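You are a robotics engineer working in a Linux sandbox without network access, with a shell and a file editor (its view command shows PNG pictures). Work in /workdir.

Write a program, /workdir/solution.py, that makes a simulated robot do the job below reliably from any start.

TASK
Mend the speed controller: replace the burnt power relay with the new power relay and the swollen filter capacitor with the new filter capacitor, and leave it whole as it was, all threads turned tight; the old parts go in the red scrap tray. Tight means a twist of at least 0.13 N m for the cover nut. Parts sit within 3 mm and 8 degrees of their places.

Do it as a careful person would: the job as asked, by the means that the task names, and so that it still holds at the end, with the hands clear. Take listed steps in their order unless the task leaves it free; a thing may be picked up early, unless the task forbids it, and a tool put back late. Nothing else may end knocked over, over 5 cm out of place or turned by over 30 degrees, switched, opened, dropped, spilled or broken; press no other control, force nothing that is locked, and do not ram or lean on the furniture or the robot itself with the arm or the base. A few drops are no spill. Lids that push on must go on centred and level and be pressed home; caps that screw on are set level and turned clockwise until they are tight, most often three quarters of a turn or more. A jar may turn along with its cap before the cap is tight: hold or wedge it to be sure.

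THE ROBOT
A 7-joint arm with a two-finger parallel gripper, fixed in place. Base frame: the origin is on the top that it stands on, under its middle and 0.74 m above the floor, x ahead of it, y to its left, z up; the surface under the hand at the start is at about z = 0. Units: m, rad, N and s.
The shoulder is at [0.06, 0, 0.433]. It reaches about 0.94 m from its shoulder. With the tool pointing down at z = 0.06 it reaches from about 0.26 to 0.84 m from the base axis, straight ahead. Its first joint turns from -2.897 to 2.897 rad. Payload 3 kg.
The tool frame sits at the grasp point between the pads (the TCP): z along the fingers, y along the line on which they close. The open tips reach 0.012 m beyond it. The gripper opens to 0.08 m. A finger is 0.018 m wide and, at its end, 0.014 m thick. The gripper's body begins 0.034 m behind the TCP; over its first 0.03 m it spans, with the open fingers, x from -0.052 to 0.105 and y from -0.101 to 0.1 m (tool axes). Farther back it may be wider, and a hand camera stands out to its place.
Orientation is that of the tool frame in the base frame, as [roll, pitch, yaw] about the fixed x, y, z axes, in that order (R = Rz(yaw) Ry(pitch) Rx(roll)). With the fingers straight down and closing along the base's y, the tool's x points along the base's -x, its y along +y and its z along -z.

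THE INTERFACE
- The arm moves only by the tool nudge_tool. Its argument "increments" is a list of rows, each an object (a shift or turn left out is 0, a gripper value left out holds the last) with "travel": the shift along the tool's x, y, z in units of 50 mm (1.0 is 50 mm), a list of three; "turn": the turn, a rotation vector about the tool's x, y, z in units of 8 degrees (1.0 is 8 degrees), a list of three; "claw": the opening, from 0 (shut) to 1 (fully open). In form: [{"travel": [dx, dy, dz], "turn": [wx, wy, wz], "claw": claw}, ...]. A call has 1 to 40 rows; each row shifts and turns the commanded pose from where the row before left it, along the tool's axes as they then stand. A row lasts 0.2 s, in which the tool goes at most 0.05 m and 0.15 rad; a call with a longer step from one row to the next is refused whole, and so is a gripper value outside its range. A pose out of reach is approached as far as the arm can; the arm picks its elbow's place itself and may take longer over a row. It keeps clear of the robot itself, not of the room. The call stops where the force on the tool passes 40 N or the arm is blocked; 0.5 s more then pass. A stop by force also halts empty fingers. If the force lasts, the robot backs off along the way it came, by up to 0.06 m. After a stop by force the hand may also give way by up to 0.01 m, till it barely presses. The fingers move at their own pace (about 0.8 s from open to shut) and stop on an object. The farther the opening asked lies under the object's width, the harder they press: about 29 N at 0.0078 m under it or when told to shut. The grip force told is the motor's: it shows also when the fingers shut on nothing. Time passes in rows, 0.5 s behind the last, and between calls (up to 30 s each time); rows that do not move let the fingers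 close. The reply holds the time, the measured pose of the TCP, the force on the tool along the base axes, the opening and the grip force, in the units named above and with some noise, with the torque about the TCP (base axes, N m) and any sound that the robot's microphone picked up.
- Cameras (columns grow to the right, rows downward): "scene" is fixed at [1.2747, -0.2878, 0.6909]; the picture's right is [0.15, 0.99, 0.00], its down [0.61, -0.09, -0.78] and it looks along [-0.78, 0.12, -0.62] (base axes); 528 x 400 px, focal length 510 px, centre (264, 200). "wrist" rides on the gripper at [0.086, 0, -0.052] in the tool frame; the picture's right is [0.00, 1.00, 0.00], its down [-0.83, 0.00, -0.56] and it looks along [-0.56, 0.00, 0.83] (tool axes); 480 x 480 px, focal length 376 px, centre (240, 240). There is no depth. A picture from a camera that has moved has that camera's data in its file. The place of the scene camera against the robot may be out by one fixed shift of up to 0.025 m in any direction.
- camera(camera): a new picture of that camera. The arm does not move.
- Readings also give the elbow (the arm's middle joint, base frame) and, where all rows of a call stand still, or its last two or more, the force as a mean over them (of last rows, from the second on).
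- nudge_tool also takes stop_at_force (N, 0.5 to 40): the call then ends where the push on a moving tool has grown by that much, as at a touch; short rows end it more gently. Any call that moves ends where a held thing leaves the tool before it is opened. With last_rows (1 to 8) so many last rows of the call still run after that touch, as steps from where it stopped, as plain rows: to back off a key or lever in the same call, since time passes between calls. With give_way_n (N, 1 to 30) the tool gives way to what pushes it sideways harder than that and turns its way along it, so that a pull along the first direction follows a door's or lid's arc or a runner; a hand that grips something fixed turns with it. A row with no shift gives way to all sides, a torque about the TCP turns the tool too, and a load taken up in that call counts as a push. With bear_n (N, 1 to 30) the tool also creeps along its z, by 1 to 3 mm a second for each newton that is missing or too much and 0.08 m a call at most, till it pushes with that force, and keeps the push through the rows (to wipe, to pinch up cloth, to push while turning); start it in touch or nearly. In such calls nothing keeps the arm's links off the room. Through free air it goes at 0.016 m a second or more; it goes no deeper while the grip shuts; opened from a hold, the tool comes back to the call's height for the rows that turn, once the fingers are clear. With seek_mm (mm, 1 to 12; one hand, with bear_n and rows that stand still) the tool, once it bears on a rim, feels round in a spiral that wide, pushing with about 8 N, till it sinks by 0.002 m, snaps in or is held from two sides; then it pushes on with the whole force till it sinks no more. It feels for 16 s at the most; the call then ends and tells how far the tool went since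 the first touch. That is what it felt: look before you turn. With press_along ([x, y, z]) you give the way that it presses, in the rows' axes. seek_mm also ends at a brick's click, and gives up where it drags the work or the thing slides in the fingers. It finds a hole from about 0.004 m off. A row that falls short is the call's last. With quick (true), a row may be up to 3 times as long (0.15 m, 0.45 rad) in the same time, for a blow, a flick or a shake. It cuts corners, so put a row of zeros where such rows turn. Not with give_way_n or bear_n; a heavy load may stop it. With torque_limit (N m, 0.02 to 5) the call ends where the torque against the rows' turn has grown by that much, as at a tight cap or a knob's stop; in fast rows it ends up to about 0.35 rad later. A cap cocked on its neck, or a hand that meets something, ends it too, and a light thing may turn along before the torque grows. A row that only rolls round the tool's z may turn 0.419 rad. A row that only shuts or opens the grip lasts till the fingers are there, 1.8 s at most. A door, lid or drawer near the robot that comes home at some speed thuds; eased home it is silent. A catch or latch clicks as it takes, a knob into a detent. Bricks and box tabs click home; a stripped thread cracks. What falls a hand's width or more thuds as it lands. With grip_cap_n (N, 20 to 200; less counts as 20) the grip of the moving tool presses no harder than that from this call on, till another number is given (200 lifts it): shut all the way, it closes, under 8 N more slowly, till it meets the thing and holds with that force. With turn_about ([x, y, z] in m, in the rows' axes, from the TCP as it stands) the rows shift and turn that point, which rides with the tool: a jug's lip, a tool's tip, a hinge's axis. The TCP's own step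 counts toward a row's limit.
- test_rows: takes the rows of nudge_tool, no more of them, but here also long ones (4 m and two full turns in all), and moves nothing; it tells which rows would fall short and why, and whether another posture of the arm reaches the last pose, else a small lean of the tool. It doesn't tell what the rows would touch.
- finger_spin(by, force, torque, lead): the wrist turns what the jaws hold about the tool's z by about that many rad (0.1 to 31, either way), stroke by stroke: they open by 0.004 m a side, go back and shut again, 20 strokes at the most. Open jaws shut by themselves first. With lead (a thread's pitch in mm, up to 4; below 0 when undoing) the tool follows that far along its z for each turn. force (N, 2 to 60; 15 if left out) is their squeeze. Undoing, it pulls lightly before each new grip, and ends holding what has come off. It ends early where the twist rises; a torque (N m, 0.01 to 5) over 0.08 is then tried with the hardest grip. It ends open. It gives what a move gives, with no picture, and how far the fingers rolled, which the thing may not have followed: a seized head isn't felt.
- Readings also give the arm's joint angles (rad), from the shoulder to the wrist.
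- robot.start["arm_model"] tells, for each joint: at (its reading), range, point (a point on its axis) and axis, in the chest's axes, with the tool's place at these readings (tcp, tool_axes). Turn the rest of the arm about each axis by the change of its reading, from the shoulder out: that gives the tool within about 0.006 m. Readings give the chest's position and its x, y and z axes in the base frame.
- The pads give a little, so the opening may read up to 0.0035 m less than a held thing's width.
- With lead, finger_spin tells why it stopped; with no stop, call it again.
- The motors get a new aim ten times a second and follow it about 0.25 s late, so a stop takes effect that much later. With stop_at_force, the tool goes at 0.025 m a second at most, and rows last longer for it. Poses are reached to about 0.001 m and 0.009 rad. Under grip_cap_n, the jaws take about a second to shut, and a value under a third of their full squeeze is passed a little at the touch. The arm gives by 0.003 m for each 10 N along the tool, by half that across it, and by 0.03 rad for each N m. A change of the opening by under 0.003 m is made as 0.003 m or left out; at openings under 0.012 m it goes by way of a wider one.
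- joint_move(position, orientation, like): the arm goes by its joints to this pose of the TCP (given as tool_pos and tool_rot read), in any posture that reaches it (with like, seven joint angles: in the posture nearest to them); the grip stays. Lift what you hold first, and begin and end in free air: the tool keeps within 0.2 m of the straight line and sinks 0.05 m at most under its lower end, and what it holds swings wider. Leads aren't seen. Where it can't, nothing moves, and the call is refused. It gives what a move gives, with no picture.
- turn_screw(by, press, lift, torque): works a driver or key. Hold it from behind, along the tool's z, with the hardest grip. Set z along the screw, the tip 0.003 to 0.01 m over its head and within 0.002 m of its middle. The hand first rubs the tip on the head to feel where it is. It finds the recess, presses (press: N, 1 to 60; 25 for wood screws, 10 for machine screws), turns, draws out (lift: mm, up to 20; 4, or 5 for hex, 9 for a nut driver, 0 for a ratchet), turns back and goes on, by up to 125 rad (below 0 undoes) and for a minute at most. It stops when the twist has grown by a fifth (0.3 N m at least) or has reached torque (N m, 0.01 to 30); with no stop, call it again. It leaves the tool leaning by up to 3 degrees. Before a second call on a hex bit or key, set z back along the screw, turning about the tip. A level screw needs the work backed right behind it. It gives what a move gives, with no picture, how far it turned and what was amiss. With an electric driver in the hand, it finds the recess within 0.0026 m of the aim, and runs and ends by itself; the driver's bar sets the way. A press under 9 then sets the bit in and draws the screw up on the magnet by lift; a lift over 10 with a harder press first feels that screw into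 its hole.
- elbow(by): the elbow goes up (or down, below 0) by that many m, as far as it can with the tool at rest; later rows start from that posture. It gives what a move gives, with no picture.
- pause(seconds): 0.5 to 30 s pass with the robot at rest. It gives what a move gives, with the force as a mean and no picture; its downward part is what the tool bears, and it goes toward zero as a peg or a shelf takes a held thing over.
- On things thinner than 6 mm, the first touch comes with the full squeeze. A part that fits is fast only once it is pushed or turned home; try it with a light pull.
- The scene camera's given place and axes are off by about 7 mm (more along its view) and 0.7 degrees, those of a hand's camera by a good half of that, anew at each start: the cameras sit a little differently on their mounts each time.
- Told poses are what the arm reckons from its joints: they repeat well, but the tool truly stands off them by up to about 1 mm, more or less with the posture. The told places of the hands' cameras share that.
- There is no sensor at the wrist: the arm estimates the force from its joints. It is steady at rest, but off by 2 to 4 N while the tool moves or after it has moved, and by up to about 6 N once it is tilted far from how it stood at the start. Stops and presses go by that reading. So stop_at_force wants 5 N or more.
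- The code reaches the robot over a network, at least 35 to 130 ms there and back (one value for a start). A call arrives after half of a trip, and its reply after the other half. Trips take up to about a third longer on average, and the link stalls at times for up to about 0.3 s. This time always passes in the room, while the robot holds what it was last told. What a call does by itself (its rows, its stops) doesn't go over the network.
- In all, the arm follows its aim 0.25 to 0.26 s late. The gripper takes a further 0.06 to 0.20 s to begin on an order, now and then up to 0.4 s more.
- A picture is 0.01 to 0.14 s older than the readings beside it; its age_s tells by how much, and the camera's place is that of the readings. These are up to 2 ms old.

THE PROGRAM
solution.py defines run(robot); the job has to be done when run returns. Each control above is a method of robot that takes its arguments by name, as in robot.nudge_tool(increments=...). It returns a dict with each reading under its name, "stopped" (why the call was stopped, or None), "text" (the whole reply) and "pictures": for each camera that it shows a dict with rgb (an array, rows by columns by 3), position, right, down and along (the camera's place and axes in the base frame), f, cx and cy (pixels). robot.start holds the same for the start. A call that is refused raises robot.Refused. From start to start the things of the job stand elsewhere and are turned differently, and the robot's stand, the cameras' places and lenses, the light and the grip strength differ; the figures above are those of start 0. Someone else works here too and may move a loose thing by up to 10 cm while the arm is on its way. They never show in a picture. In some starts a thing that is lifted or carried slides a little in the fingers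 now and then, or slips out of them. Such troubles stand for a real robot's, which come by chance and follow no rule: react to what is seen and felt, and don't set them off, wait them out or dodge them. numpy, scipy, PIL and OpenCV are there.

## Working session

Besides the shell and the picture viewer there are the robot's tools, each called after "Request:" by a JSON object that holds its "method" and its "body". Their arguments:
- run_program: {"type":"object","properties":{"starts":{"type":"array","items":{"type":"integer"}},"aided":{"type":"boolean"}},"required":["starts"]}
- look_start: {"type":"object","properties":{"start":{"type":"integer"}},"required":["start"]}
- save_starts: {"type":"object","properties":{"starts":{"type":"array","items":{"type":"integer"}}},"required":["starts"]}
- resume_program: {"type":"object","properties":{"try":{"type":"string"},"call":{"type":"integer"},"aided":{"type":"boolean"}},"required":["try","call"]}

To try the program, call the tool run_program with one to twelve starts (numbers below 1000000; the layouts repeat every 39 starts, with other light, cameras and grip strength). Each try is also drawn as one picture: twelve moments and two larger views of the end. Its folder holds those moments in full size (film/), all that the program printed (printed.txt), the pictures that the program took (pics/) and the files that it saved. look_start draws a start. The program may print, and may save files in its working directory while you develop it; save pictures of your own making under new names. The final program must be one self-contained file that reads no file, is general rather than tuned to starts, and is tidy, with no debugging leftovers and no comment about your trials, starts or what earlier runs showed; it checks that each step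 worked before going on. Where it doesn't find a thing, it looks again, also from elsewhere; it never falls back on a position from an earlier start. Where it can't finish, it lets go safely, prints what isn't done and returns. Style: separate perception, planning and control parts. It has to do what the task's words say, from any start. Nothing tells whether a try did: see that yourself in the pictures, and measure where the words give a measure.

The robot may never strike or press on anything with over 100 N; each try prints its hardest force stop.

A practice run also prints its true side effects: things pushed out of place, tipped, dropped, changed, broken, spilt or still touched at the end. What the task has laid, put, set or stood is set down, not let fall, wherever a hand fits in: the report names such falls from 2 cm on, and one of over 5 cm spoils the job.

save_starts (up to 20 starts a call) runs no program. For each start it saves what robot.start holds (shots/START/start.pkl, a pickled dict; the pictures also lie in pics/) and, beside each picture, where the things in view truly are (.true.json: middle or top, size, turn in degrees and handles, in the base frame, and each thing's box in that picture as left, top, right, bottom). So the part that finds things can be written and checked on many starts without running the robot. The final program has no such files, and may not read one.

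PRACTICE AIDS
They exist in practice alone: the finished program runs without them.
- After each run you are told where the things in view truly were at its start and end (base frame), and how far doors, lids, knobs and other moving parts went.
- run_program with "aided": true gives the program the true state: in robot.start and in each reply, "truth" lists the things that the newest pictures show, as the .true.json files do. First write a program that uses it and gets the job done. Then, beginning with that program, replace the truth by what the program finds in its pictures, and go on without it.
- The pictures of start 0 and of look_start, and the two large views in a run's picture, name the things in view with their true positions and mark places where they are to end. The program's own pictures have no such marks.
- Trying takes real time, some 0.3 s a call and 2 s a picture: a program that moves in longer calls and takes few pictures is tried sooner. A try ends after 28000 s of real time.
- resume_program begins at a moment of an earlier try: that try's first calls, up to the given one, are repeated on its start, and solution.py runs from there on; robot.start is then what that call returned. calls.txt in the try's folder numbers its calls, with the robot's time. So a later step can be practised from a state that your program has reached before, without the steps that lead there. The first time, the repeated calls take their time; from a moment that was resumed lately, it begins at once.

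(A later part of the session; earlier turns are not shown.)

View /workdir/tmp/m1.png

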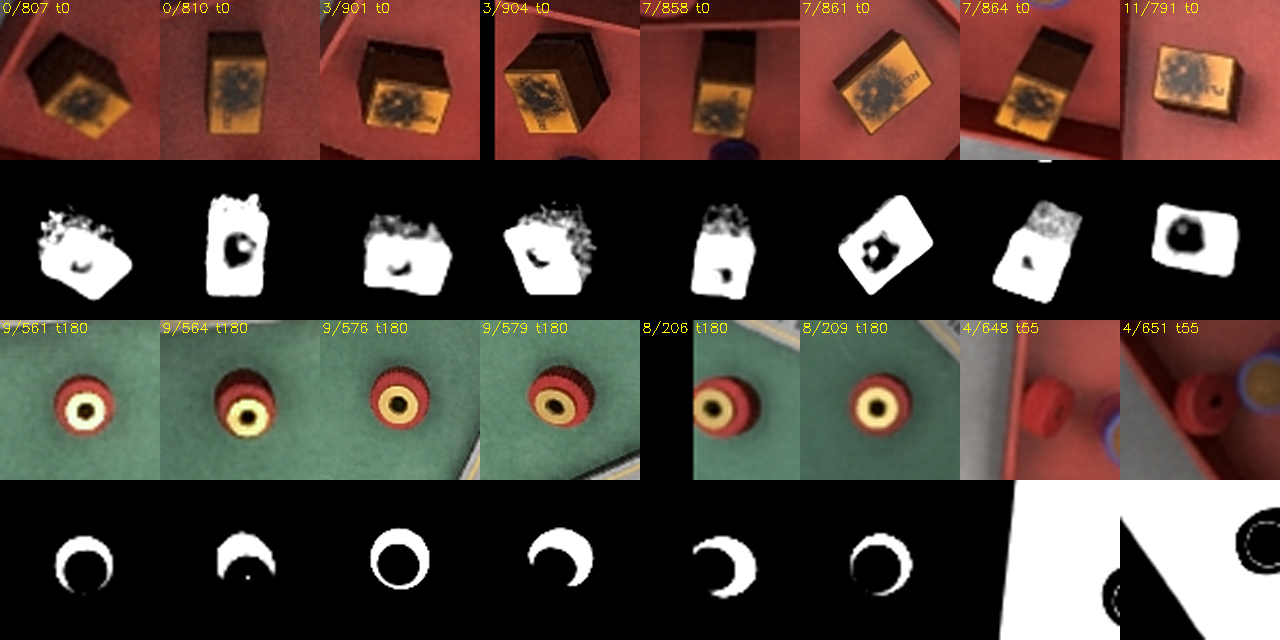

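```bash
cd /workdir; wc -l src/*.py; cat src/00_head.py src/10_things.py
```

```text
   125 src/00_head.py
   299 src/10_things.py
   339 src/20_see.py
   125 src/22_find.py
   123 src/30_kin.py
   126 src/32_plan.py
   263 src/34_grasp.py
   160 src/40_arm.py
   169 src/42_scout.py
   313 src/44_skills.py
   102 src/50_job.py
  2144 total
"""Mend the speed controller: open it, swap the relay and the capacitor, close it again.

The file has five parts: geometry, the models of the things, perception, planning and control,
followed by the job itself. Poses are 4 x 4 matrices in the base frame unless said otherwise.
The bench frame lies on the table under the middle of the controller, with x along the
controller towards the scrap tray's end of the jig and y towards the leaflet.
"""
import itertools

import cv2
import numpy as np
from scipy.optimize import least_squares
from scipy.spatial.transform import Rotation


class Setback(Exception):
    """A step did not work out; it may be tried again."""


# ------------------------------------------------------------------------------------------------
# Geometry
# ------------------------------------------------------------------------------------------------

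X, Y, Z = np.eye(3)
DEG = np.pi / 180


def frame(position=(0, 0, 0), rotation=np.eye(3)):
    pose = np.eye(4)
    pose[:3, :3], pose[:3, 3] = rotation, position
    return pose


def turn(vector):
    """The rotation matrix of a rotation vector."""
    return Rotation.from_rotvec(vector).as_matrix()


def turn_vector(rotation):
    return Rotation.from_matrix(rotation).as_rotvec()


def level(position, yaw=0.0):
    """An upright pose."""
    return frame(position, turn(yaw * Z))


def yaw_of(pose):
    return np.arctan2(pose[1, 0], pose[0, 0])


def inverse(pose):
    return frame(-pose[:3, :3].T @ pose[:3, 3], pose[:3, :3].T)


def carry(pose, points):
    return np.asarray(points, float) @ pose[:3, :3].T + pose[:3, 3]


def shifted(pose, offset):
    return frame(pose[:3, 3] + offset, pose[:3, :3])


def nudged(pose, step):
    """The pose shifted by step[:3] and turned about its own origin by step[3:]."""
    return frame(pose[:3, 3] + step[:3], turn(step[3:]) @ pose[:3, :3])


def gap(pose, other):
    """The distance and the angle between two poses."""
    return (np.linalg.norm(pose[:3, 3] - other[:3, 3]),
            np.linalg.norm(turn_vector(pose[:3, :3].T @ other[:3, :3])))


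def unit(vector):
    return vector / np.linalg.norm(vector, axis=-1, keepdims=True)


def least_turn(start, end):
    """The smallest rotation that takes one unit vector to another."""
    axis = np.cross(start, end)
    sine = np.linalg.norm(axis)
    return turn(axis / max(sine, 1e-12) * np.arctan2(sine, start @ end))


def hand_axes(heading, tilt=0.0):
    """Tool axes with the fingers down. The camera looks along the heading; a tilt lifts it."""
    return turn(heading * Z) @ np.diag([-1.0, 1.0, -1.0]) @ turn(tilt * Y)


class Block:
    """A box in space, given by its corners in the axes of a pose."""

    def __init__(self, pose, low, high, colour=None):
        low, high = np.array(low, float), np.array(high, float)
        self.pose = pose @ frame((low + high) / 2)
        self.half = (high - low) / 2
        self.colour = colour
        self.top = self.pose[2, 3] + np.abs(self.pose[2, :3]) @ self.half

    def distance(self, points):
        """How far the points lie outside of the box (below 0 inside)."""
        beyond = np.abs((points - self.pose[:3, 3]) @ self.pose[:3, :3]) - self.half
        outside = np.sqrt((np.maximum(beyond, 0) ** 2).sum(axis=-1))
        return outside + np.minimum(beyond.max(axis=-1), 0)

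    def edge_points(self):
        corners = np.array(list(itertools.product((-1, 1), repeat=3))) * self.half
        ends = [(a, b) for a, b in itertools.combinations(corners, 2) if (a != b).sum() == 1]
        return carry(self.pose, np.vstack([np.linspace(a, b, 8) for a, b in ends]))

    def may_hide(self, eye, point):
        """False if one face of the box has both the eye and the point on its outer side."""
        eye, point = carry(inverse(self.pose), [eye, point])
        return not ((np.minimum(eye, point) > self.half) | (np.maximum(eye, point) < -self.half)).any()

    def hides(self, eye, points):
        """Whether the box stands between the eye and each point."""
        start = (eye - self.pose[:3, 3]) @ self.pose[:3, :3]
        way = (points - eye) @ self.pose[:3, :3] + 1e-12
        near, far = (-self.half - start) / way, (self.half - start) / way
        enter, leave = np.minimum(near, far).max(axis=-1), np.maximum(near, far).min(axis=-1)
        return (enter < leave) & (enter < 1) & (leave > 0)


# ------------------------------------------------------------------------------------------------
# The things
# ------------------------------------------------------------------------------------------------

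def circle(radius, corners=24):
    angles = np.arange(corners) * 2 * np.pi / corners
    return radius * np.c_[np.cos(angles), np.sin(angles)]


def oblong(half_x, half_y, bevel=0.0005):
    x, y = half_x - bevel, half_y - bevel
    return np.array([(half_x, -y), (half_x, y), (x, half_y), (-x, half_y),
                     (-half_x, y), (-half_x, -y), (-x, -half_y), (x, -half_y)])


class Solid:
    """A nearly convex body made of a stack of outlines.

    The colours are those of its bottom, of each band between two outlines and of its top.
    "vague" stands for faces whose colour depends too much on the light to be of use.
    """

    def __init__(self, layers, colours, middle=(0, 0)):
        count = len(layers[0][1])
        self.corners = np.vstack([np.c_[outline + middle, np.full(count, z)] for z, outline in layers])
        ring = np.arange(count)
        self.faces, face_colours = [ring[::-1]], [colours[0]]
        for band in range(len(layers) - 1):
            for a, b in zip(ring, np.roll(ring, -1)):
                self.faces.append(np.array([a, b, b + count, a + count]) + band * count)
                face_colours.append(colours[band + 1])
        self.faces.append(ring + (len(layers) - 1) * count)
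        self.colours = np.array(face_colours + [colours[-1]])
        self.middles = np.array([self.corners[face].mean(axis=0) for face in self.faces])
        self.normals = unit(np.array([np.cross(self.corners[face], self.corners[np.roll(face, -1)]).sum(axis=0)
                                      for face in self.faces]))
        owner = {(a, b): index for index, face in enumerate(self.faces)
                 for a, b in zip(face, np.roll(face, -1))}
        self.edges = np.array(list(owner))
        self.own_face = np.array(list(owner.values()))
        self.other_face = np.array([owner[b, a] for a, b in owner])

    def facing(self, eye):
        """How squarely each face is turned to an eye in the body's own axes; below 0 it is hidden."""
        return (unit(eye - self.middles) * self.normals).sum(axis=1)

    def border(self, eye, colour):
        """The ends of the edges round what shows in that colour, anticlockwise as seen."""
        showing = self.facing(eye) > 0
        seen = showing & (self.colours == colour)
        beyond = ~seen & ~(showing & (self.colours == "vague"))
        return self.corners[self.edges[seen[self.own_face] & beyond[self.other_face]]]


def prism(outline, low, high, colour, middle=(0, 0), sides=None):
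    """A mark: an upright prism and its colour."""
    return Solid([(low, outline), (high, outline)], [colour, sides or colour, colour], middle), colour


class Kind:
    """The size and the looks of a thing, about its own middle and with its own z up.

    Its marks are the coloured patches whose borders are measured, each a solid and a colour;
    the first is its body. A mark without a colour only hides what lies behind it.
    """

    def __init__(self, half, marks, is_round=False):
        self.half, self.marks, self.is_round = np.array(half), marks, is_round
        self.colour = marks[0][1]

    def extent(self, pose, way=Z):
        """How far the thing reaches from its middle along a direction."""
        share = np.abs(way @ pose[:3, :3])
        if self.is_round:
            return self.half[0] * np.hypot(share[0], share[1]) + self.half[2] * share[2]
        return self.half @ share

    def up(self, pose):
        """The direction, in its own axes, that points up when it settles flat from that pose."""
        way = pose[2, :3]
        if self.is_round and abs(way[2]) < 0.7:
            return unit(way * [1, 1, 0])
        index = 2 if self.is_round else np.argmax(np.abs(way))
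        return np.sign(way[index]) * np.eye(3)[index]

    def resting(self, pose, floor):
        """The nearest pose in which it lies flat on a floor of that height."""
        flat = frame(pose[:3, 3], least_turn(pose[:3, :3] @ self.up(pose), Z) @ pose[:3, :3])
        flat[2, 3] = floor + self.extent(flat)
        return flat

    def rests(self):
        """The ways in which it may lie on a level top, at every twelfth of a turn that matters."""
        on_end = [np.eye(3), turn(np.pi * X)]
        on_side = [turn(np.pi / 2 * X)] + ([] if self.is_round else [turn(np.pi / 2 * Y)])
        ways = itertools.chain(itertools.product(on_end, range(1 if self.is_round else 6)),
                               itertools.product(on_side, range(12)))
        return [turn(30 * DEG * step * Z) @ way for way, step in ways]


def relay_kind():
    outer, inner = oblong(0.014, 0.01, 0.0011), oblong(0.0129, 0.0089, 1e-5)
    layers = [(-0.014, outer), (-0.007, outer), (-0.00699, inner), (-0.0058, outer), (0.0129, outer), (0.014, inner)]
    return Kind((0.014, 0.01, 0.014), [(Solid(layers, ["black"] * 3 + ["orange"] * 4), "orange")])


def capacitor_kind(top_colour):
    layers = [(-0.015, circle(0.0103)), (-0.0143, circle(0.011)), (0.0143, circle(0.011)),
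              (0.015, circle(0.0103)), (0.01502, circle(0.0092))]
    return Kind((0.011, 0.011, 0.015), [(Solid(layers, ["blue"] * 5 + [top_colour]), "blue")], is_round=True)


def nut_disc(x=0.0, z=0.0):
    layers = [(-0.0035, 0.0103), (-0.003, 0.0109), (0.0059, 0.0109), (0.0065, 0.0103), (0.00651, 0.0025)]
    return Solid([(z + height, circle(radius)) for height, radius in layers], ["red"] * 5 + ["bore"], (x, 0))


# Heights are above the table; places are in the bench frame.
JIG_LOW, JIG_HIGH = (-0.3, -0.13, 0.0), (0.3, 0.11, 0.008)
JIG_TOP = JIG_HIGH[2]
BOARD_TOP, SOCKET_TOP = 0.032, 0.038
COVER_SEAT, COVER_HALF_HEIGHT = 0.048, 0.028
FAN_HALF, FAN_HEIGHT = 0.02, 0.015
STUD_X, STUD_TOP = 0.064, 0.083
NUT_SEAT, NUT_ON_TIP = 0.0825, 0.088
THREAD_PITCH = 0.0008
TRAY_WALL = 0.004
RELAY_PLACE, CAPACITOR_PLACE = (-0.024, -0.02), (0.026, -0.02)
LEAFLET_WIDTH, LEAFLET_LENGTH, LEAFLET_LEAN = 0.42, 0.297, 26.6 * DEG

RELAY = relay_kind()
CAPACITOR = capacitor_kind("silver")
SWOLLEN_CAPACITOR = capacitor_kind("brown")
NUT = Kind((0.011, 0.011, 0.0065), [(nut_disc(), "red"), (prism(circle(0.0068), -0.0065, -0.0035, "brass")[0], None)],
           is_round=True)
TRAY = Kind((0.063, 0.048, 0.011), [prism(oblong(0.063, 0.048), -0.011, 0.011, "red")])
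SHELL_MARKS = [
    prism(oblong(0.08, 0.052, 0.002), -COVER_HALF_HEIGHT, COVER_HALF_HEIGHT, "slate", sides="vague"),
    prism(oblong(FAN_HALF, FAN_HALF, 0.002), COVER_HALF_HEIGHT, COVER_HALF_HEIGHT + 0.0125, "not slate",
          sides="vague")]
COVER = Kind((0.08, 0.052, COVER_HALF_HEIGHT), SHELL_MARKS + [
    prism(circle(0.0035), COVER_HALF_HEIGHT - 0.0001, COVER_HALF_HEIGHT, "not slate", (x, 0))
    for x in (STUD_X, -STUD_X)])
CLOSED_COVER = Kind(COVER.half, SHELL_MARKS + [
    (nut_disc(x, NUT_SEAT - COVER_SEAT), "red") for x in (STUD_X, -STUD_X)])

# The fixtures have their origin on the board's top, or at the stud's tip.
BOARD = Kind((0.072, 0.044, 0), [prism(oblong(0.072, 0.044, 0.002), -0.0001, 0, "green")])
RELAY_SOCKET = Kind((0.016, 0.012, 0), [prism(oblong(0.016, 0.012), 0, SOCKET_TOP - BOARD_TOP, "not green")])
CAPACITOR_SOCKET = Kind((0.0135, 0.0135, 0), [prism(circle(0.0135), 0, SOCKET_TOP - BOARD_TOP, "not green")],
                        is_round=True)
STUD = Kind((0.0025, 0.0025, 0), [(Solid(
    [(-0.007, circle(0.0025)), (-0.004, circle(0.0025)), (-0.0007, circle(0.0025)), (0, circle(0.0018))],
    ["vague", "vague"] + ["not slate"] * 3), "not slate")], is_round=True)


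class Thing:
    """One thing on the bench: its pose (None while it is lost), or how it lies in the hand."""

    def __init__(self, name, kind, fitted=False):
        self.name, self.kind, self.fitted = name, kind, fitted
        self.pose = self.in_hand = None
        self.last_axes = np.eye(3)

    def lose(self):
        self.last_axes, self.pose, self.in_hand, self.fitted = self.pose[:3, :3], None, None, False

    def find(self, pose):
        """Note a new sighting. The cover looks the same from both ends, so it counts as turned least."""
        if pose is not None:
            before = self.last_axes if self.pose is None else self.pose[:3, :3]
            reverse = self.kind is COVER and pose[:3, 0] @ before[:, 0] < 0
            self.pose = pose @ level((0, 0, 0), np.pi * reverse)

    @property
    def place(self):
        return self.pose[:3, 3]

    @property
    def upright(self):
        return self.pose[2, 2] > 0.9

    def blocks(self):
        pose, half, colour = self.pose, self.kind.half, self.kind.colour
        x, y, z = half
        if self.kind is COVER:
            return [Block(pose, -half, half, colour),
                    Block(pose, (-FAN_HALF, -FAN_HALF, z), (FAN_HALF, FAN_HALF, z + FAN_HEIGHT))]
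        if self.kind is TRAY:
            walls = [Block(side, low, half, colour) for side in (pose, pose @ level((0, 0, 0), np.pi))
                     for low in ((x - TRAY_WALL, -y, -z), (-x, y - TRAY_WALL, -z))]
            return walls + [Block(pose, -half, (x, y, TRAY_WALL - z), colour)]
        return [Block(pose, -half, half, colour)]


class World:
    """What is known of the bench."""

    def __init__(self):
        self.bench = None
        self.leaflet = None
        self.chart, self.bare_table = None, None
        self.cover = Thing("cover", COVER, fitted=True)
        self.nuts = [Thing(name, NUT, fitted=True) for name in ("first nut", "second nut")]
        self.old_relay = Thing("burnt relay", RELAY, fitted=True)
        self.old_capacitor = Thing("swollen capacitor", SWOLLEN_CAPACITOR, fitted=True)
        self.new_relay = Thing("new relay", RELAY)
        self.new_capacitor = Thing("new capacitor", CAPACITOR)
        self.tray = Thing("scrap tray", TRAY)
        self.things = [self.cover, self.tray, *self.nuts, self.new_relay, self.new_capacitor,
                       self.old_relay, self.old_capacitor]
        self.old_one = {self.new_relay: self.old_relay, self.new_capacitor: self.old_capacitor}

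    def set_bench(self, bench):
        """Place the controller, and with it all that is fitted to it."""
        for thing in self.things:
            if thing.fitted and thing.pose is not None:
                thing.pose = bench @ inverse(self.bench) @ thing.pose
        self.bench = bench

    def assume_closed(self, bench):
        """Place the controller as it is before the repair."""
        self.bench = bench
        self.cover.pose = bench @ frame((0, 0, COVER_SEAT))
        for nut, x in zip(self.nuts, (STUD_X, -STUD_X)):
            nut.pose = bench @ frame((x, 0, NUT_SEAT))
        for part, place in ((self.old_relay, RELAY_PLACE), (self.old_capacitor, CAPACITOR_PLACE)):
            part.pose = bench @ frame((*place, BOARD_TOP + part.kind.half[2]))

    def ground(self):
        """The table and the jig."""
        table = Block(np.eye(4), (-2, -2, -1), (2, 2, 0))
        return [table] if self.bench is None else [table, Block(self.bench, JIG_LOW, JIG_HIGH)]

    def ground_height(self, points):
        local = carry(inverse(self.bench), points)[..., :2]
        return JIG_TOP * ((local > JIG_LOW[:2]) & (local < JIG_HIGH[:2])).all(axis=-1)

    def floor_under(self, point, thing):
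        """The height of what the thing would lie on at that place."""
        def over(pose, half):
            return pose is not None and (np.abs(carry(inverse(pose), point)) < half)[:2].all()

        if thing.kind not in (COVER, TRAY):
            if self.cover.in_hand is None and over(self.cover.pose, COVER.half):
                return self.cover.pose[2, 3] + COVER_HALF_HEIGHT
            if over(self.tray.pose, TRAY.half):
                return self.tray.pose[2, 3] - TRAY.half[2] + TRAY_WALL
            if over(self.bench, BOARD.half):
                return BOARD_TOP
        return float(self.ground_height(point))

    def on_controller(self, thing):
        return (np.abs(carry(inverse(self.bench), thing.place)) < COVER.half + 0.012)[:2].all()

    def in_tray(self, pose):
        if pose is None or self.tray.pose is None:
            return False
        return (np.abs(carry(inverse(self.tray.pose), pose[:3, 3])) < TRAY.half + [-0.01, -0.01, 0.005]).all()

    def controller(self):
        """The controller without its cover, its nuts and the parts that plug in."""
        pieces = [((-0.083, -0.055, 0), (0.083, 0.055, 0.02)), ((-0.078, -0.05, 0), (0.078, 0.05, BOARD_TOP)),
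                  ((-0.053, 0.019, 0), (0.003, 0.041, 0.058)), ((0.017, 0.015, 0), (0.043, 0.041, 0.056), "orange")]
        for (x, y), half, top in ((RELAY_PLACE, RELAY_SOCKET.half, SOCKET_TOP), ((STUD_X, 0), (0.005, 0.005), STUD_TOP),
                                  (CAPACITOR_PLACE, CAPACITOR_SOCKET.half, SOCKET_TOP),
                                  ((-STUD_X, 0), (0.005, 0.005), STUD_TOP)):
            pieces.append(((x - half[0], y - half[1], 0), (x + half[0], y + half[1], top)))
        return [Block(self.bench, *piece) for piece in pieces]

    def surroundings(self):
        """The robot's own stand, the leaflet and the clutter at the back of the bench."""
        blocks = [Block(np.eye(4), (-0.21, -0.13, 0), (0.16, 0.26, 0.1)),
                  Block(np.eye(4), (-0.12, -0.08, 0), (0.14, 0.08, 0.5)),
                  Block(np.eye(4), (-0.19, 0.15, 0), (-0.08, 0.26, 0.9))]
        if self.bench is None:
            return blocks + [Block(np.eye(4), (0.2, -1, 0), (1.2, 1, 0.27))]
        blocks.append(Block(self.bench, (-0.5, 0.19, 0), (0.48, 0.5, 0.06)))
        if self.leaflet is None:
            unsure = self.bench @ frame((0, 0.09, 0), turn(-LEAFLET_LEAN * X))
            return blocks + [Block(unsure, (-0.33, 0, -0.1), (0.33, 0.2, LEAFLET_LENGTH), "any")]
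        side = LEAFLET_WIDTH / 2 + 0.04
        return blocks + [Block(self.leaflet, (-side, -0.004, -0.1), (side, 0.15, LEAFLET_LENGTH + 0.005), "any")]

    def obstacles(self, but=()):
        """All that stands on the ground, but for these things and what is in the hand."""
        blocks = self.surroundings() + ([] if self.bench is None else self.controller())
        for thing in self.things:
            if thing.pose is not None and thing.in_hand is None and thing not in but:
                blocks += thing.blocks()
        return blocks

    def loose(self):
        return [thing for thing in self.things if not thing.fitted and thing.in_hand is None]

    def held(self):
        return next((thing for thing in self.things if thing.in_hand is not None), None)
```

```bash
cd /workdir; cat src/20_see.py
```

```text
# ------------------------------------------------------------------------------------------------
# Perception
# ------------------------------------------------------------------------------------------------

def ramp(value, start, end):
    return np.clip((value - start) / (end - start), 0, 1)


def sample(image, pixels):
    """The image between its pixels, at a table of places."""
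    pixels = pixels.astype(np.float32)
    return cv2.remap(image, pixels[..., 0], pixels[..., 1], cv2.INTER_LINEAR, borderValue=0)


def colour_cast(pictures):
    """The tint of a camera and the light, judged by the things that are nearly grey."""
    pixels = np.vstack([picture["rgb"][::4, ::4].reshape(-1, 3) for picture in pictures]).astype(float)
    pixels = pixels[(pixels.max(axis=1) < 250) & (pixels.mean(axis=1) > np.percentile(pixels.mean(axis=1), 60))]
    cast = np.ones(3)
    for limit in (0.2, 0.12, 0.08):
        grey = pixels[1 - (pixels / cast).min(axis=1) / (pixels / cast).max(axis=1) < limit]
        if len(grey) > 50:
            cast = np.median(grey / grey.mean(axis=1, keepdims=True), axis=0)
    return cast


class View:
    """One picture and the place of its camera."""

    def __init__(self, picture, cast, correction=np.eye(4)):
        self.told = frame(picture["position"], turn(turn_vector(
            np.c_[picture["right"], picture["down"], picture["along"]])))
        self.pose = self.told @ correction
        self.focal = picture["f"]
        self.centre = np.array([picture["cx"], picture["cy"]]) - 0.5
        self.rgb = (picture["rgb"] / cast).astype(np.float32)
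        self.blind = np.zeros(self.rgb.shape[:2], np.uint8)
        self.tints = {}

    @property
    def eye(self):
        return self.pose[:3, 3]

    def project(self, points):
        local = (np.asarray(points) - self.eye) @ self.pose[:3, :3]
        return np.clip(self.centre + self.focal * local[..., :2] / np.maximum(local[..., 2:], 1e-4), -5e3, 5e3)

    def scale(self, point):
        """Pixels to a metre at a point."""
        return self.focal / max(0.03, (point - self.eye) @ self.pose[:3, 2])

    def shade(self, mask, points):
        """Fill in what a convex body with these points covers."""
        points = points[(points - self.eye) @ self.pose[:3, 2] > 0.01]
        if len(points) > 2:
            cv2.fillConvexPoly(mask, cv2.convexHull(np.int32(self.project(points).round())), 1)

    def tint(self, colour):
        """How much each pixel has of a colour, from 0 to 1."""
        if colour not in self.tints:
            self.tints[colour] = np.float32(self._tint(colour))
        return self.tints[colour]

    def _tint(self, colour):
        if colour.startswith("not "):
            return 1 - self.tint(colour[4:])
        smooth = cv2.GaussianBlur(self.rgb, (0, 0), 0.7)
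        red, green, blue = smooth.transpose(2, 0, 1)
        top = smooth.max(axis=2) + 6
        strength = (top - 6 - smooth.min(axis=2)) / top
        warmth = (green - blue) / np.maximum(red - blue, 1)
        if colour == "red":
            return ramp((red - np.maximum(green, blue)) / top, 0.16, 0.32) * ramp(warmth, 0.3, 0.2)
        if colour == "orange":
            return ramp((red - blue) / top, 0.27, 0.42) * ramp(warmth, 0.2, 0.3) * ramp(warmth, 0.78, 0.68)
        if colour == "blue":
            off_hue = np.maximum(1.2 * (green - red), 0.15 * (red - green))
            return ramp((blue - green - off_hue) / top, 0.04, 0.14)
        if colour == "slate":
            return (ramp((blue - red) / top, 0.07, 0.15) * ramp((blue - green) / top, -0.02, 0.02)
                    * ramp(blue - red, 4, 9))
        if colour == "green":
            return ramp((green - np.maximum(red, blue)) / top, 0.04, 0.12)
        around = cv2.dilate(cv2.blur(top, (7, 7)), np.ones((41, 41), np.uint8))
        return ramp(top / around, 0.5, 0.36) * ramp(strength, 0.4, 0.28)

    def clear(self, blocks, colour=None, point=None):
        """Where the picture can tell about a thing of that colour at that point: 1, else 0.

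        Left out are the fingers, things of the same colour and things that stand in front.
        """
        mask = self.blind.copy()
        for block in blocks:
            alike = block.colour is not None and block.colour in (colour, "any")
            if alike or (point is not None and block.may_hide(self.eye, point) and block.distance(point) > 0):
                self.shade(mask, block.edge_points())
        mask[[0, -1]] = mask[:, [0, -1]] = 1
        return 1 - np.float32(cv2.dilate(mask, np.ones((5, 5), np.uint8)))


def trace(view, clear, solid, colour, pose, reach):
    """Find the border of a coloured patch in a picture, within reach (in pixels) of the model.

    Gives points of the model, the outward direction of the border there, where it was found,
    and the number of places that were tried.
    """
    ends = solid.border(carry(inverse(pose), view.eye), colour)
    along = np.diff(view.project(carry(pose, ends)), axis=1)[:, 0]
    lengths = np.linalg.norm(along, axis=1) + 1e-9
    total = lengths.sum()
    if total < 6:
        return np.zeros((0, 3)), np.zeros((0, 2)), np.zeros((0, 2)), 0
    places = np.arange(1, total, max(2.0, total / 160))
    edge = np.searchsorted(np.cumsum(lengths), places)
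    share = ((np.cumsum(lengths)[edge] - places) / lengths[edge])[:, None]
    points = ends[edge, 0] * share + ends[edge, 1] * (1 - share)
    outward = along[edge, ::-1] * [-1, 1] / lengths[edge, None]
    expected = view.project(carry(pose, points))

    offsets = np.arange(-np.ceil(reach) - 2, np.ceil(reach) + 2.1, 0.5)
    line = expected[:, None] + offsets[:, None] * outward[:, None]
    sums = np.cumsum(sample(view.tint(colour), line), axis=1)
    drop = (sums[:, 4:-4] - sums[:, :-8] - sums[:, 8:] + sums[:, 4:-4]) / 4
    best = np.argmax(drop - 0.35 * np.abs(offsets[4:-4] + 0.25) / reach, axis=1)
    found = expected + (offsets[4:-4][best, None] + 0.25) * outward
    tried = sample(clear, expected[None])[0] > 0.99
    good = tried & (drop[np.arange(len(best)), best] > 0.35) & (sample(clear, found[None])[0] > 0.99)

    across = sample(view.rgb, found[:, None] + np.arange(-2, 2.1, 0.5)[:, None] * outward[:, None])
    contrast = across[:, 0] - across[:, -1]
    inner = ((across - across[:, -1:]) * contrast[:, None]).sum(axis=2) / ((contrast ** 2).sum(axis=1)[:, None] + 1)
    found += np.clip(0.5 * np.clip(inner, 0, 1).sum(axis=1) - 2.25, -1, 1)[:, None] * outward
    return points[good], outward[good], found[good], tried.sum()


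# How far a fit may shift (m) and turn (rad) a thing along and about x, y and z.
ON_THE_LEVEL = np.array([0.02, 0.02, 1e-5, 1e-4, 1e-4, 0.4])
ANY_WAY = np.array([0.02, 0.02, 0.003, 0.1, 0.1, 0.4])
UPRIGHT = np.array([0.005, 0.005, 0.003, 1e-4, 1e-4, 0.05])
IN_THE_JAWS = np.array([0.003, 0.0004, 0.002, 0.01, 0.03, 0.01])


class Study:
    """Measures one kind of thing near a point in some views."""

    def __init__(self, views, kind, point, blocks=()):
        self.kind = kind
        self.sights = [(view, view.clear(blocks, kind.colour, point)) for view in views]

    def traces(self, pose, reach):
        """For each view and mark, the view and what `trace` gives; the reach is in metres."""
        return [(view, *trace(view, clear, solid, colour, pose, np.clip(reach * view.scale(pose[:3, 3]), 2, 40)))
                for view, clear in self.sights for solid, colour in self.kind.marks]

    def fit(self, start, freedom, reaches=(0.006, 0.003, 0.0015, 0.0008)):
        """The pose near the start at which the model's borders lie on those in the pictures."""
        change = np.zeros(6)
        if self.kind.is_round:
            freedom = np.r_[freedom[:3], np.where(np.abs(start[:3, 2]) > 0.9, 1e-4, freedom[3:])]
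        for reach in reaches:
            traces = [each for each in self.traces(nudged(start, change), reach) if len(each[1])]
            for _ in range(3):
                pose = nudged(start, change)
                normal, right = np.diag(freedom ** -2.0), -change / freedom ** 2
                for view, points, outward, found, _ in traces:
                    placed = carry(pose, points)
                    local = (placed - view.eye) @ view.pose[:3, :3]
                    miss = ((found - view.project(placed)) * outward).sum(axis=1)
                    slope = np.c_[outward, -(outward * local[:, :2]).sum(axis=1) / local[:, 2]]
                    slope = view.focal * slope / local[:, 2:] @ view.pose[:3, :3].T
                    slope = np.c_[slope, np.cross(placed - pose[:3, 3], slope)]
                    usual = max(0.7, 0.4 * reach * view.scale(pose[:3, 3]))
                    weighted = slope.T * 0.25 / (1 + (miss / usual) ** 2)
                    normal, right = normal + weighted @ slope, right + weighted @ miss
                change = change + np.linalg.solve(normal, right)
        return nudged(start, change)

    def matched(self, pose):
        """The share of the model's visible borders that the pictures show where it has them."""
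        traces = self.traces(pose, 0.001)
        close = sum((np.abs(((found - view.project(carry(pose, points))) * outward).sum(axis=1)) < 1.5).sum()
                    for view, points, outward, found, _ in traces)
        return close / max(20, sum(each[-1] for each in traces))

    def likeness(self, pose):
        """How well the thing, drawn at that pose, matches the pictures: 1 at best.

        Also gives the largest share of it that shows in one of them.
        """
        common, either, showing = 0.0, 1e-9, 0.0
        for view, clear in self.sights:
            margin = 0.004 * view.scale(pose[:3, 3])
            outline = view.project(carry(pose, np.vstack([solid.corners for solid, _ in self.kind.marks])))
            low = np.maximum(outline.min(axis=0) - margin, 0).astype(int)
            high = np.minimum(outline.max(axis=0) + margin, clear.shape[::-1]).astype(int)
            if (high - low < 4).any():
                continue
            window = slice(low[1], high[1]), slice(low[0], high[0])
            drawn = self._draw(view, pose, low, high)
            weight = clear[window] * (1 - drawn.get("vague", 0))
            weight *= cv2.distanceTransform(np.uint8(sum(drawn.values()) == 0), cv2.DIST_L2, 3) < margin
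            body, tint = drawn.get(self.kind.colour, 0), view.tint(self.kind.colour)[window]
            common += (np.minimum(body, tint) * weight).sum()
            either += (np.maximum(body, tint) * weight).sum()
            if "black" in drawn:
                common += 0.5 * (drawn["black"] * (2 * view.tint("black")[window] - 1) * weight).sum()
            area = cv2.contourArea(cv2.convexHull(np.float32(outline)))
            showing = max(showing, (sum(drawn.values()) * clear[window]).sum() / (area + 1))
        return common / either, showing

    def _draw(self, view, pose, low, high):
        """For each colour, the pixels of a window where the thing shows in it; grazed faces are vague."""
        canvas, names = np.zeros((high - low)[::-1], np.uint8), [self.kind.colour]
        eye = carry(inverse(pose), view.eye)
        for solid, _ in sorted(self.kind.marks, key=lambda mark: mark[0].corners[:, 2].mean() * eye[2]):
            pixels = np.int32((view.project(carry(pose, solid.corners)) - low) * 16)
            facing = solid.facing(eye)
            for face in np.argsort(facing)[(facing <= 0).sum():]:
                name = solid.colours[face] if facing[face] > 0.35 else "vague"
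                if name not in names:
                    names.append(name)
                cv2.fillConvexPoly(canvas, pixels[solid.faces[face]], names.index(name) + 1, shift=4)
        return {name: np.float32(canvas == index + 1) for index, name in enumerate(names)}


class Chart:
    """A level grid on which pictures are laid out as if seen from straight above."""

    def __init__(self, pose, x_range, y_range, step):
        self.pose, self.step = pose, step
        self.x, self.y = np.meshgrid(np.arange(*x_range, step), np.arange(*y_range, step))
        self.points = carry(pose, np.dstack([self.x, self.y, np.zeros_like(self.x)]))

    def lay_out(self, views, colour, height, blocks=()):
        """The colour's share at that height in each view, and where each view tells it."""
        pixels = [view.project(self.points + height * Z) for view in views]
        told = np.array([sample(view.clear(blocks, colour), each) for view, each in zip(views, pixels)])
        return np.array([sample(view.tint(colour), each) for view, each in zip(views, pixels)]) * told, told

    def read(self, layer, points):
        """The values of a layer at a table of points in the base frame."""
        local = carry(inverse(self.pose), points)[..., :2]
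        return sample(layer, (local - (self.x[0, 0], self.y[0, 0])) / self.step)

    def search(self, views, pattern, height, radius, yaws=(0.0,), blocks=(), count=3):
        """The level poses where a pattern matches best, with their scores, best first.

        The pattern gives, for arrays of x and y, a list of (colour, weight, region).
        """
        span = np.arange(-int(radius / self.step), int(radius / self.step) + 1) * self.step
        x, y = np.meshgrid(span, span)
        layers, scores = {}, []
        for yaw in yaws:
            score = 0
            for colour, weight, region in pattern(x * np.cos(yaw) + y * np.sin(yaw), y * np.cos(yaw) - x * np.sin(yaw)):
                if colour not in layers:
                    shares, told = self.lay_out(views, colour, height, blocks)
                    layers[colour] = shares.sum(axis=0) / np.maximum(told.sum(axis=0), 1)
                score = score + weight * cv2.filter2D(layers[colour], -1, np.float32(region / region.sum()))
            scores.append(score)
        best, which = np.max(scores, axis=0), np.argmax(scores, axis=0)
        peaks = []
        for _ in range(count):
            cell = np.unravel_index(np.argmax(best), best.shape)
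            peaks.append((best[cell], level(self.points[cell] + height * Z, yaw_of(self.pose) + yaws[which[cell]])))
            best[np.hypot(self.x - self.x[cell], self.y - self.y[cell]) < 0.8 * radius] = -9
        return peaks


def within(x, y, half_x, half_y):
    return (np.abs(x) < half_x) & (np.abs(y) < half_y)


def cover_pattern(x, y):
    top, fan = within(x, y, 0.078, 0.05), within(x, y, 0.016, 0.016)
    return [("slate", 1.0, top & ~within(x, y, 0.026, 0.026)), ("slate", -0.5, fan),
            ("slate", -0.7, within(x, y, 0.1, 0.072) & ~within(x, y, 0.085, 0.057))]


def closed_pattern(x, y):
    nuts = [np.hypot(x - at, y) < 0.01 for at in (STUD_X, -STUD_X)]
    top = within(x, y, 0.078, 0.05) & ~within(x, y, 0.026, 0.026) & (np.hypot(np.abs(x) - STUD_X, y) > 0.02)
    return [("slate", 0.5, top), ("red", -1.0, top), ("slate", -0.2, within(x, y, 0.016, 0.016)),
            ("red", 0.3, nuts[0]), ("red", 0.3, nuts[1])]


def tray_pattern(x, y):
    inside = within(x, y, 0.063, 0.048)
    return [("red", 1.0, inside), ("red", -1.0, within(x, y, 0.08, 0.065) & ~inside)]


def spot_pattern(colour):
    def pattern(x, y):
        radius = np.hypot(x, y)
        return [(colour, 1.0, radius < 0.012), (colour, -1.0, (radius > 0.021) & (radius < 0.028))]
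    return pattern


HALF_TURN = np.arange(0, 180, 6) * DEG


def find_controller(views):
    """Likely poses of the bench frame, best first; its x points towards the robot's side."""
    chart = Chart(np.eye(4), (-0.3, 1.1), (-1.0, 1.0), 0.005)
    benches = []
    for score, pose in chart.search(views, closed_pattern, 0.082, 0.1, HALF_TURN):
        if score > 0.75:
            away = pose[:2, 0] @ pose[:2, 3] > 0
            benches.append(level((*pose[:2, 3], 0), yaw_of(pose) + away * np.pi))
    return benches


def calibrate(views, bench):
    """The error of the hand camera's mount and the bench frame, from views of the closed cover."""
    def unpack(values):
        return nudged(np.eye(4), values[:6]), nudged(cover, np.r_[values[6:8], 0, 0, 0, values[8]])

    def misses(values):
        correction, pose = unpack(values)
        for view in views:
            view.pose = view.told @ correction
        return np.concatenate([((found - view.project(carry(pose, points))) * outward).sum(axis=1)
                               for view, points, outward, found, _ in traces] + [2 * values / spread])

    cover = bench @ frame((0, 0, COVER_SEAT))
    spread = np.array([0.006, 0.006, 0.01] + [0.01] * 3 + [0.05, 0.05, 0.5])
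    traces, values = [], np.zeros(9)
    for view in views:
        study = Study([view], CLOSED_COVER, cover[:3, 3])
        pose = study.fit(cover, ON_THE_LEVEL + [0, 0, 0.01, 0.005, 0.005, 0], (0.016, 0.012, 0.008, 0.005, 0.003, 0.0015))
        traces += study.traces(pose, 0.0015)
    for _ in range(3):
        values = least_squares(misses, values, loss="soft_l1", f_scale=0.5, x_scale=spread).x
        misses(values)
        traces = Study(views, CLOSED_COVER, cover[:3, 3]).traces(unpack(values)[1], 0.0012)
    correction, pose = unpack(values)
    return correction, level((*pose[:2, 3], 0), yaw_of(pose)), Study(views, CLOSED_COVER, cover[:3, 3]).matched(pose)
```

```bash
cd /workdir; cat src/22_find.py
```

```text
def bench_chart(bench, step):
    return Chart(bench, (-0.46, 0.5), (-0.25, 0.3), step)


def map_table(views, bench):
    """A chart of the bench, where the green table lies bare on it, and the leaflet's pose or None."""
    chart = bench_chart(bench, 0.003)
    shares, told = chart.lay_out(views, "green", 0.0)
    bare, seen = shares.max(axis=0), told.max(axis=0)
    along, across = np.meshgrid(np.linspace(-0.18, 0.18, 60), np.linspace(-0.012, 0.012, 8))
    strip = np.dstack([along, across, 0 * along])
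    best, leaflet = 0.3, None
    for y, yaw in itertools.product(np.arange(0.12, 0.27, 0.003), np.arange(-20, 21) * DEG):
        foot = bench @ level((0, y, 0), yaw)
        points = carry(foot, strip)
        green, known = chart.read(bare, points), chart.read(seen, points).min(axis=0) > 0.9
        contrast = (green[:4].mean(axis=0) - green[4:].mean(axis=0)) @ known / max(known.sum(), 25)
        if contrast > best:
            best, leaflet = contrast, foot @ frame(rotation=turn(-LEAFLET_LEAN * X))
    return chart, bare, leaflet


def measure(study, start, floor, reaches=(0.007, 0.004, 0.002, 0.001)):
    """Fit a loose thing, flat on its floor unless the pictures say otherwise."""
    free = study.fit(start, ANY_WAY, reaches)
    flat = study.kind.resting(free, floor)
    distance, angle = gap(free, flat)
    return study.fit(flat, ON_THE_LEVEL, (0.002, 0.001)) if distance < 0.003 and angle < 6 * DEG else free


def study_of(thing, point, views, world):
    seeing = [view for view in views if (np.abs(view.project(point) - view.centre) < view.centre + 20).all()]
    return Study(seeing, thing.kind, point, world.obstacles(but=[thing]))


def guesses_for(thing, views, world, near):
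    """For each place where the thing may be, the poses in which it may lie there."""
    kind, blocks = thing.kind, world.obstacles(but=[thing])
    if kind in (COVER, TRAY):
        pattern = cover_pattern if kind is COVER else tray_pattern
        peaks = bench_chart(world.bench, 0.004).search(
            views, pattern, JIG_TOP + 2 * kind.half[2], 0.12, HALF_TURN, blocks, count=2)
        return [[kind.resting(pose, world.floor_under(pose[:3, 3], thing))] for score, pose in peaks if score > 0.3]
    if near is None:
        chart, heights = bench_chart(world.bench, 0.003), (0.022, 0.045, 0.082)
    else:
        chart, heights = Chart(level((*near[:2], 0)), (-0.05, 0.05), (-0.05, 0.05), 0.002), (near[2],)
    peaks = [(score, pose[:3, 3]) for view in views for height in heights
             for score, pose in chart.search([view], spot_pattern(kind.colour), height, 0.03, blocks=blocks)]
    spots = []
    for score, spot in sorted(peaks, key=lambda peak: -peak[0]):
        plausible = abs(spot[2] - world.floor_under(spot, thing) - 0.012) < 0.016 or near is not None
        if score > 0.1 and plausible and all(np.linalg.norm(spot - other) > 0.02 for other in spots):
            spots.append(spot)
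    return [[kind.resting(frame(spot, rest), world.floor_under(spot, thing)) for rest in kind.rests()]
            for spot in spots[:4]]


def look_for(thing, views, world, near=None):
    """The pose of a loose thing in these views, or None; with `near`, only round that point."""
    best, found = 0.5, None
    for starts in guesses_for(thing, views, world, near) if views else []:
        study = study_of(thing, starts[0][:3, 3], views, world)
        rough = [study.fit(start, ON_THE_LEVEL, (0.008, 0.004)) for start in starts]
        for start in sorted(rough, key=lambda pose: -study.likeness(pose)[0])[:6]:
            pose = measure(study, start, world.floor_under(start[:3, 3], thing))
            likeness, showing = study.likeness(pose)
            if likeness > best and showing > 0.4:
                best, found = likeness, pose
    return found


def has_gone(thing, views, world):
    """Whether the views show the thing's place, but not the thing in it."""
    study = study_of(thing, thing.place, views, world)
    pose = study.fit(thing.pose, ON_THE_LEVEL, (0.005, 0.003))
    likeness, showing = study.likeness(pose)
    return showing > 0.5 and (likeness < 0.38 or gap(pose, thing.pose)[0] > 0.008)


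def measure_in_jaws(view, kind, before, down):
    """How a held thing lies now, and how well that matches; all in the tool frame.

    It may have slid some way, down or out along the fingers.
    """
    study = Study([view], kind, before[:3, 3])
    centred = shifted(before, -before[1, 3] * Y)
    slides = [0 * Z] + [way * length for way in (Z, unit(down * [1, 0, 1])) for length in (0.004, 0.008, 0.012)]
    poses = [study.fit(shifted(centred, slide), IN_THE_JAWS, (0.003, 0.002, 0.001, 0.0006)) for slide in slides]
    matches = [study.matched(pose) - 10 * gap(pose, centred)[0] for pose in poses]
    best = poses[np.argmax(matches)]
    return best, study.matched(best)


def top_face(view, thing, half_x, half_y):
    """The colours on the middle of the thing's top, in rows along its x, and where they lie."""
    x, y = np.meshgrid(np.linspace(-half_x, half_x, 50), np.linspace(-half_y, half_y, 32))
    points = carry(thing.pose, np.dstack([x, y, np.full_like(x, thing.kind.half[2])]))
    return sample(view.rgb, view.project(points)), x, y


def is_worn(part, views):
    """Whether an upright part has the scorched or the brown top of an old one."""
    signs = []
    for view in views:
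        if part.kind is RELAY:
            brightness = top_face(view, part, 0.011, 0.007)[0].sum(axis=2)
            signs.append((brightness < 0.65 * np.percentile(brightness, 90)).mean())
        else:
            red, _, blue = top_face(view, part, 0.005, 0.005)[0].mean(axis=(0, 1))
            signs.append((red - blue) / (red + 1))
    return np.median(signs) > 0.25


def lettering_side(relay, views):
    """Above 0 if the long line of the relay's lettering lies on its +y half, else below."""
    balance = 0.0
    for view in views:
        colours, x, y = top_face(view, relay, 0.011, 0.007)
        brightness = colours.sum(axis=2)
        ink = np.maximum(0, 0.9 - brightness / np.percentile(brightness, 70))
        balance += (ink * np.sign(y) * (np.abs(x) > 0.005)).mean()
    return balance
```

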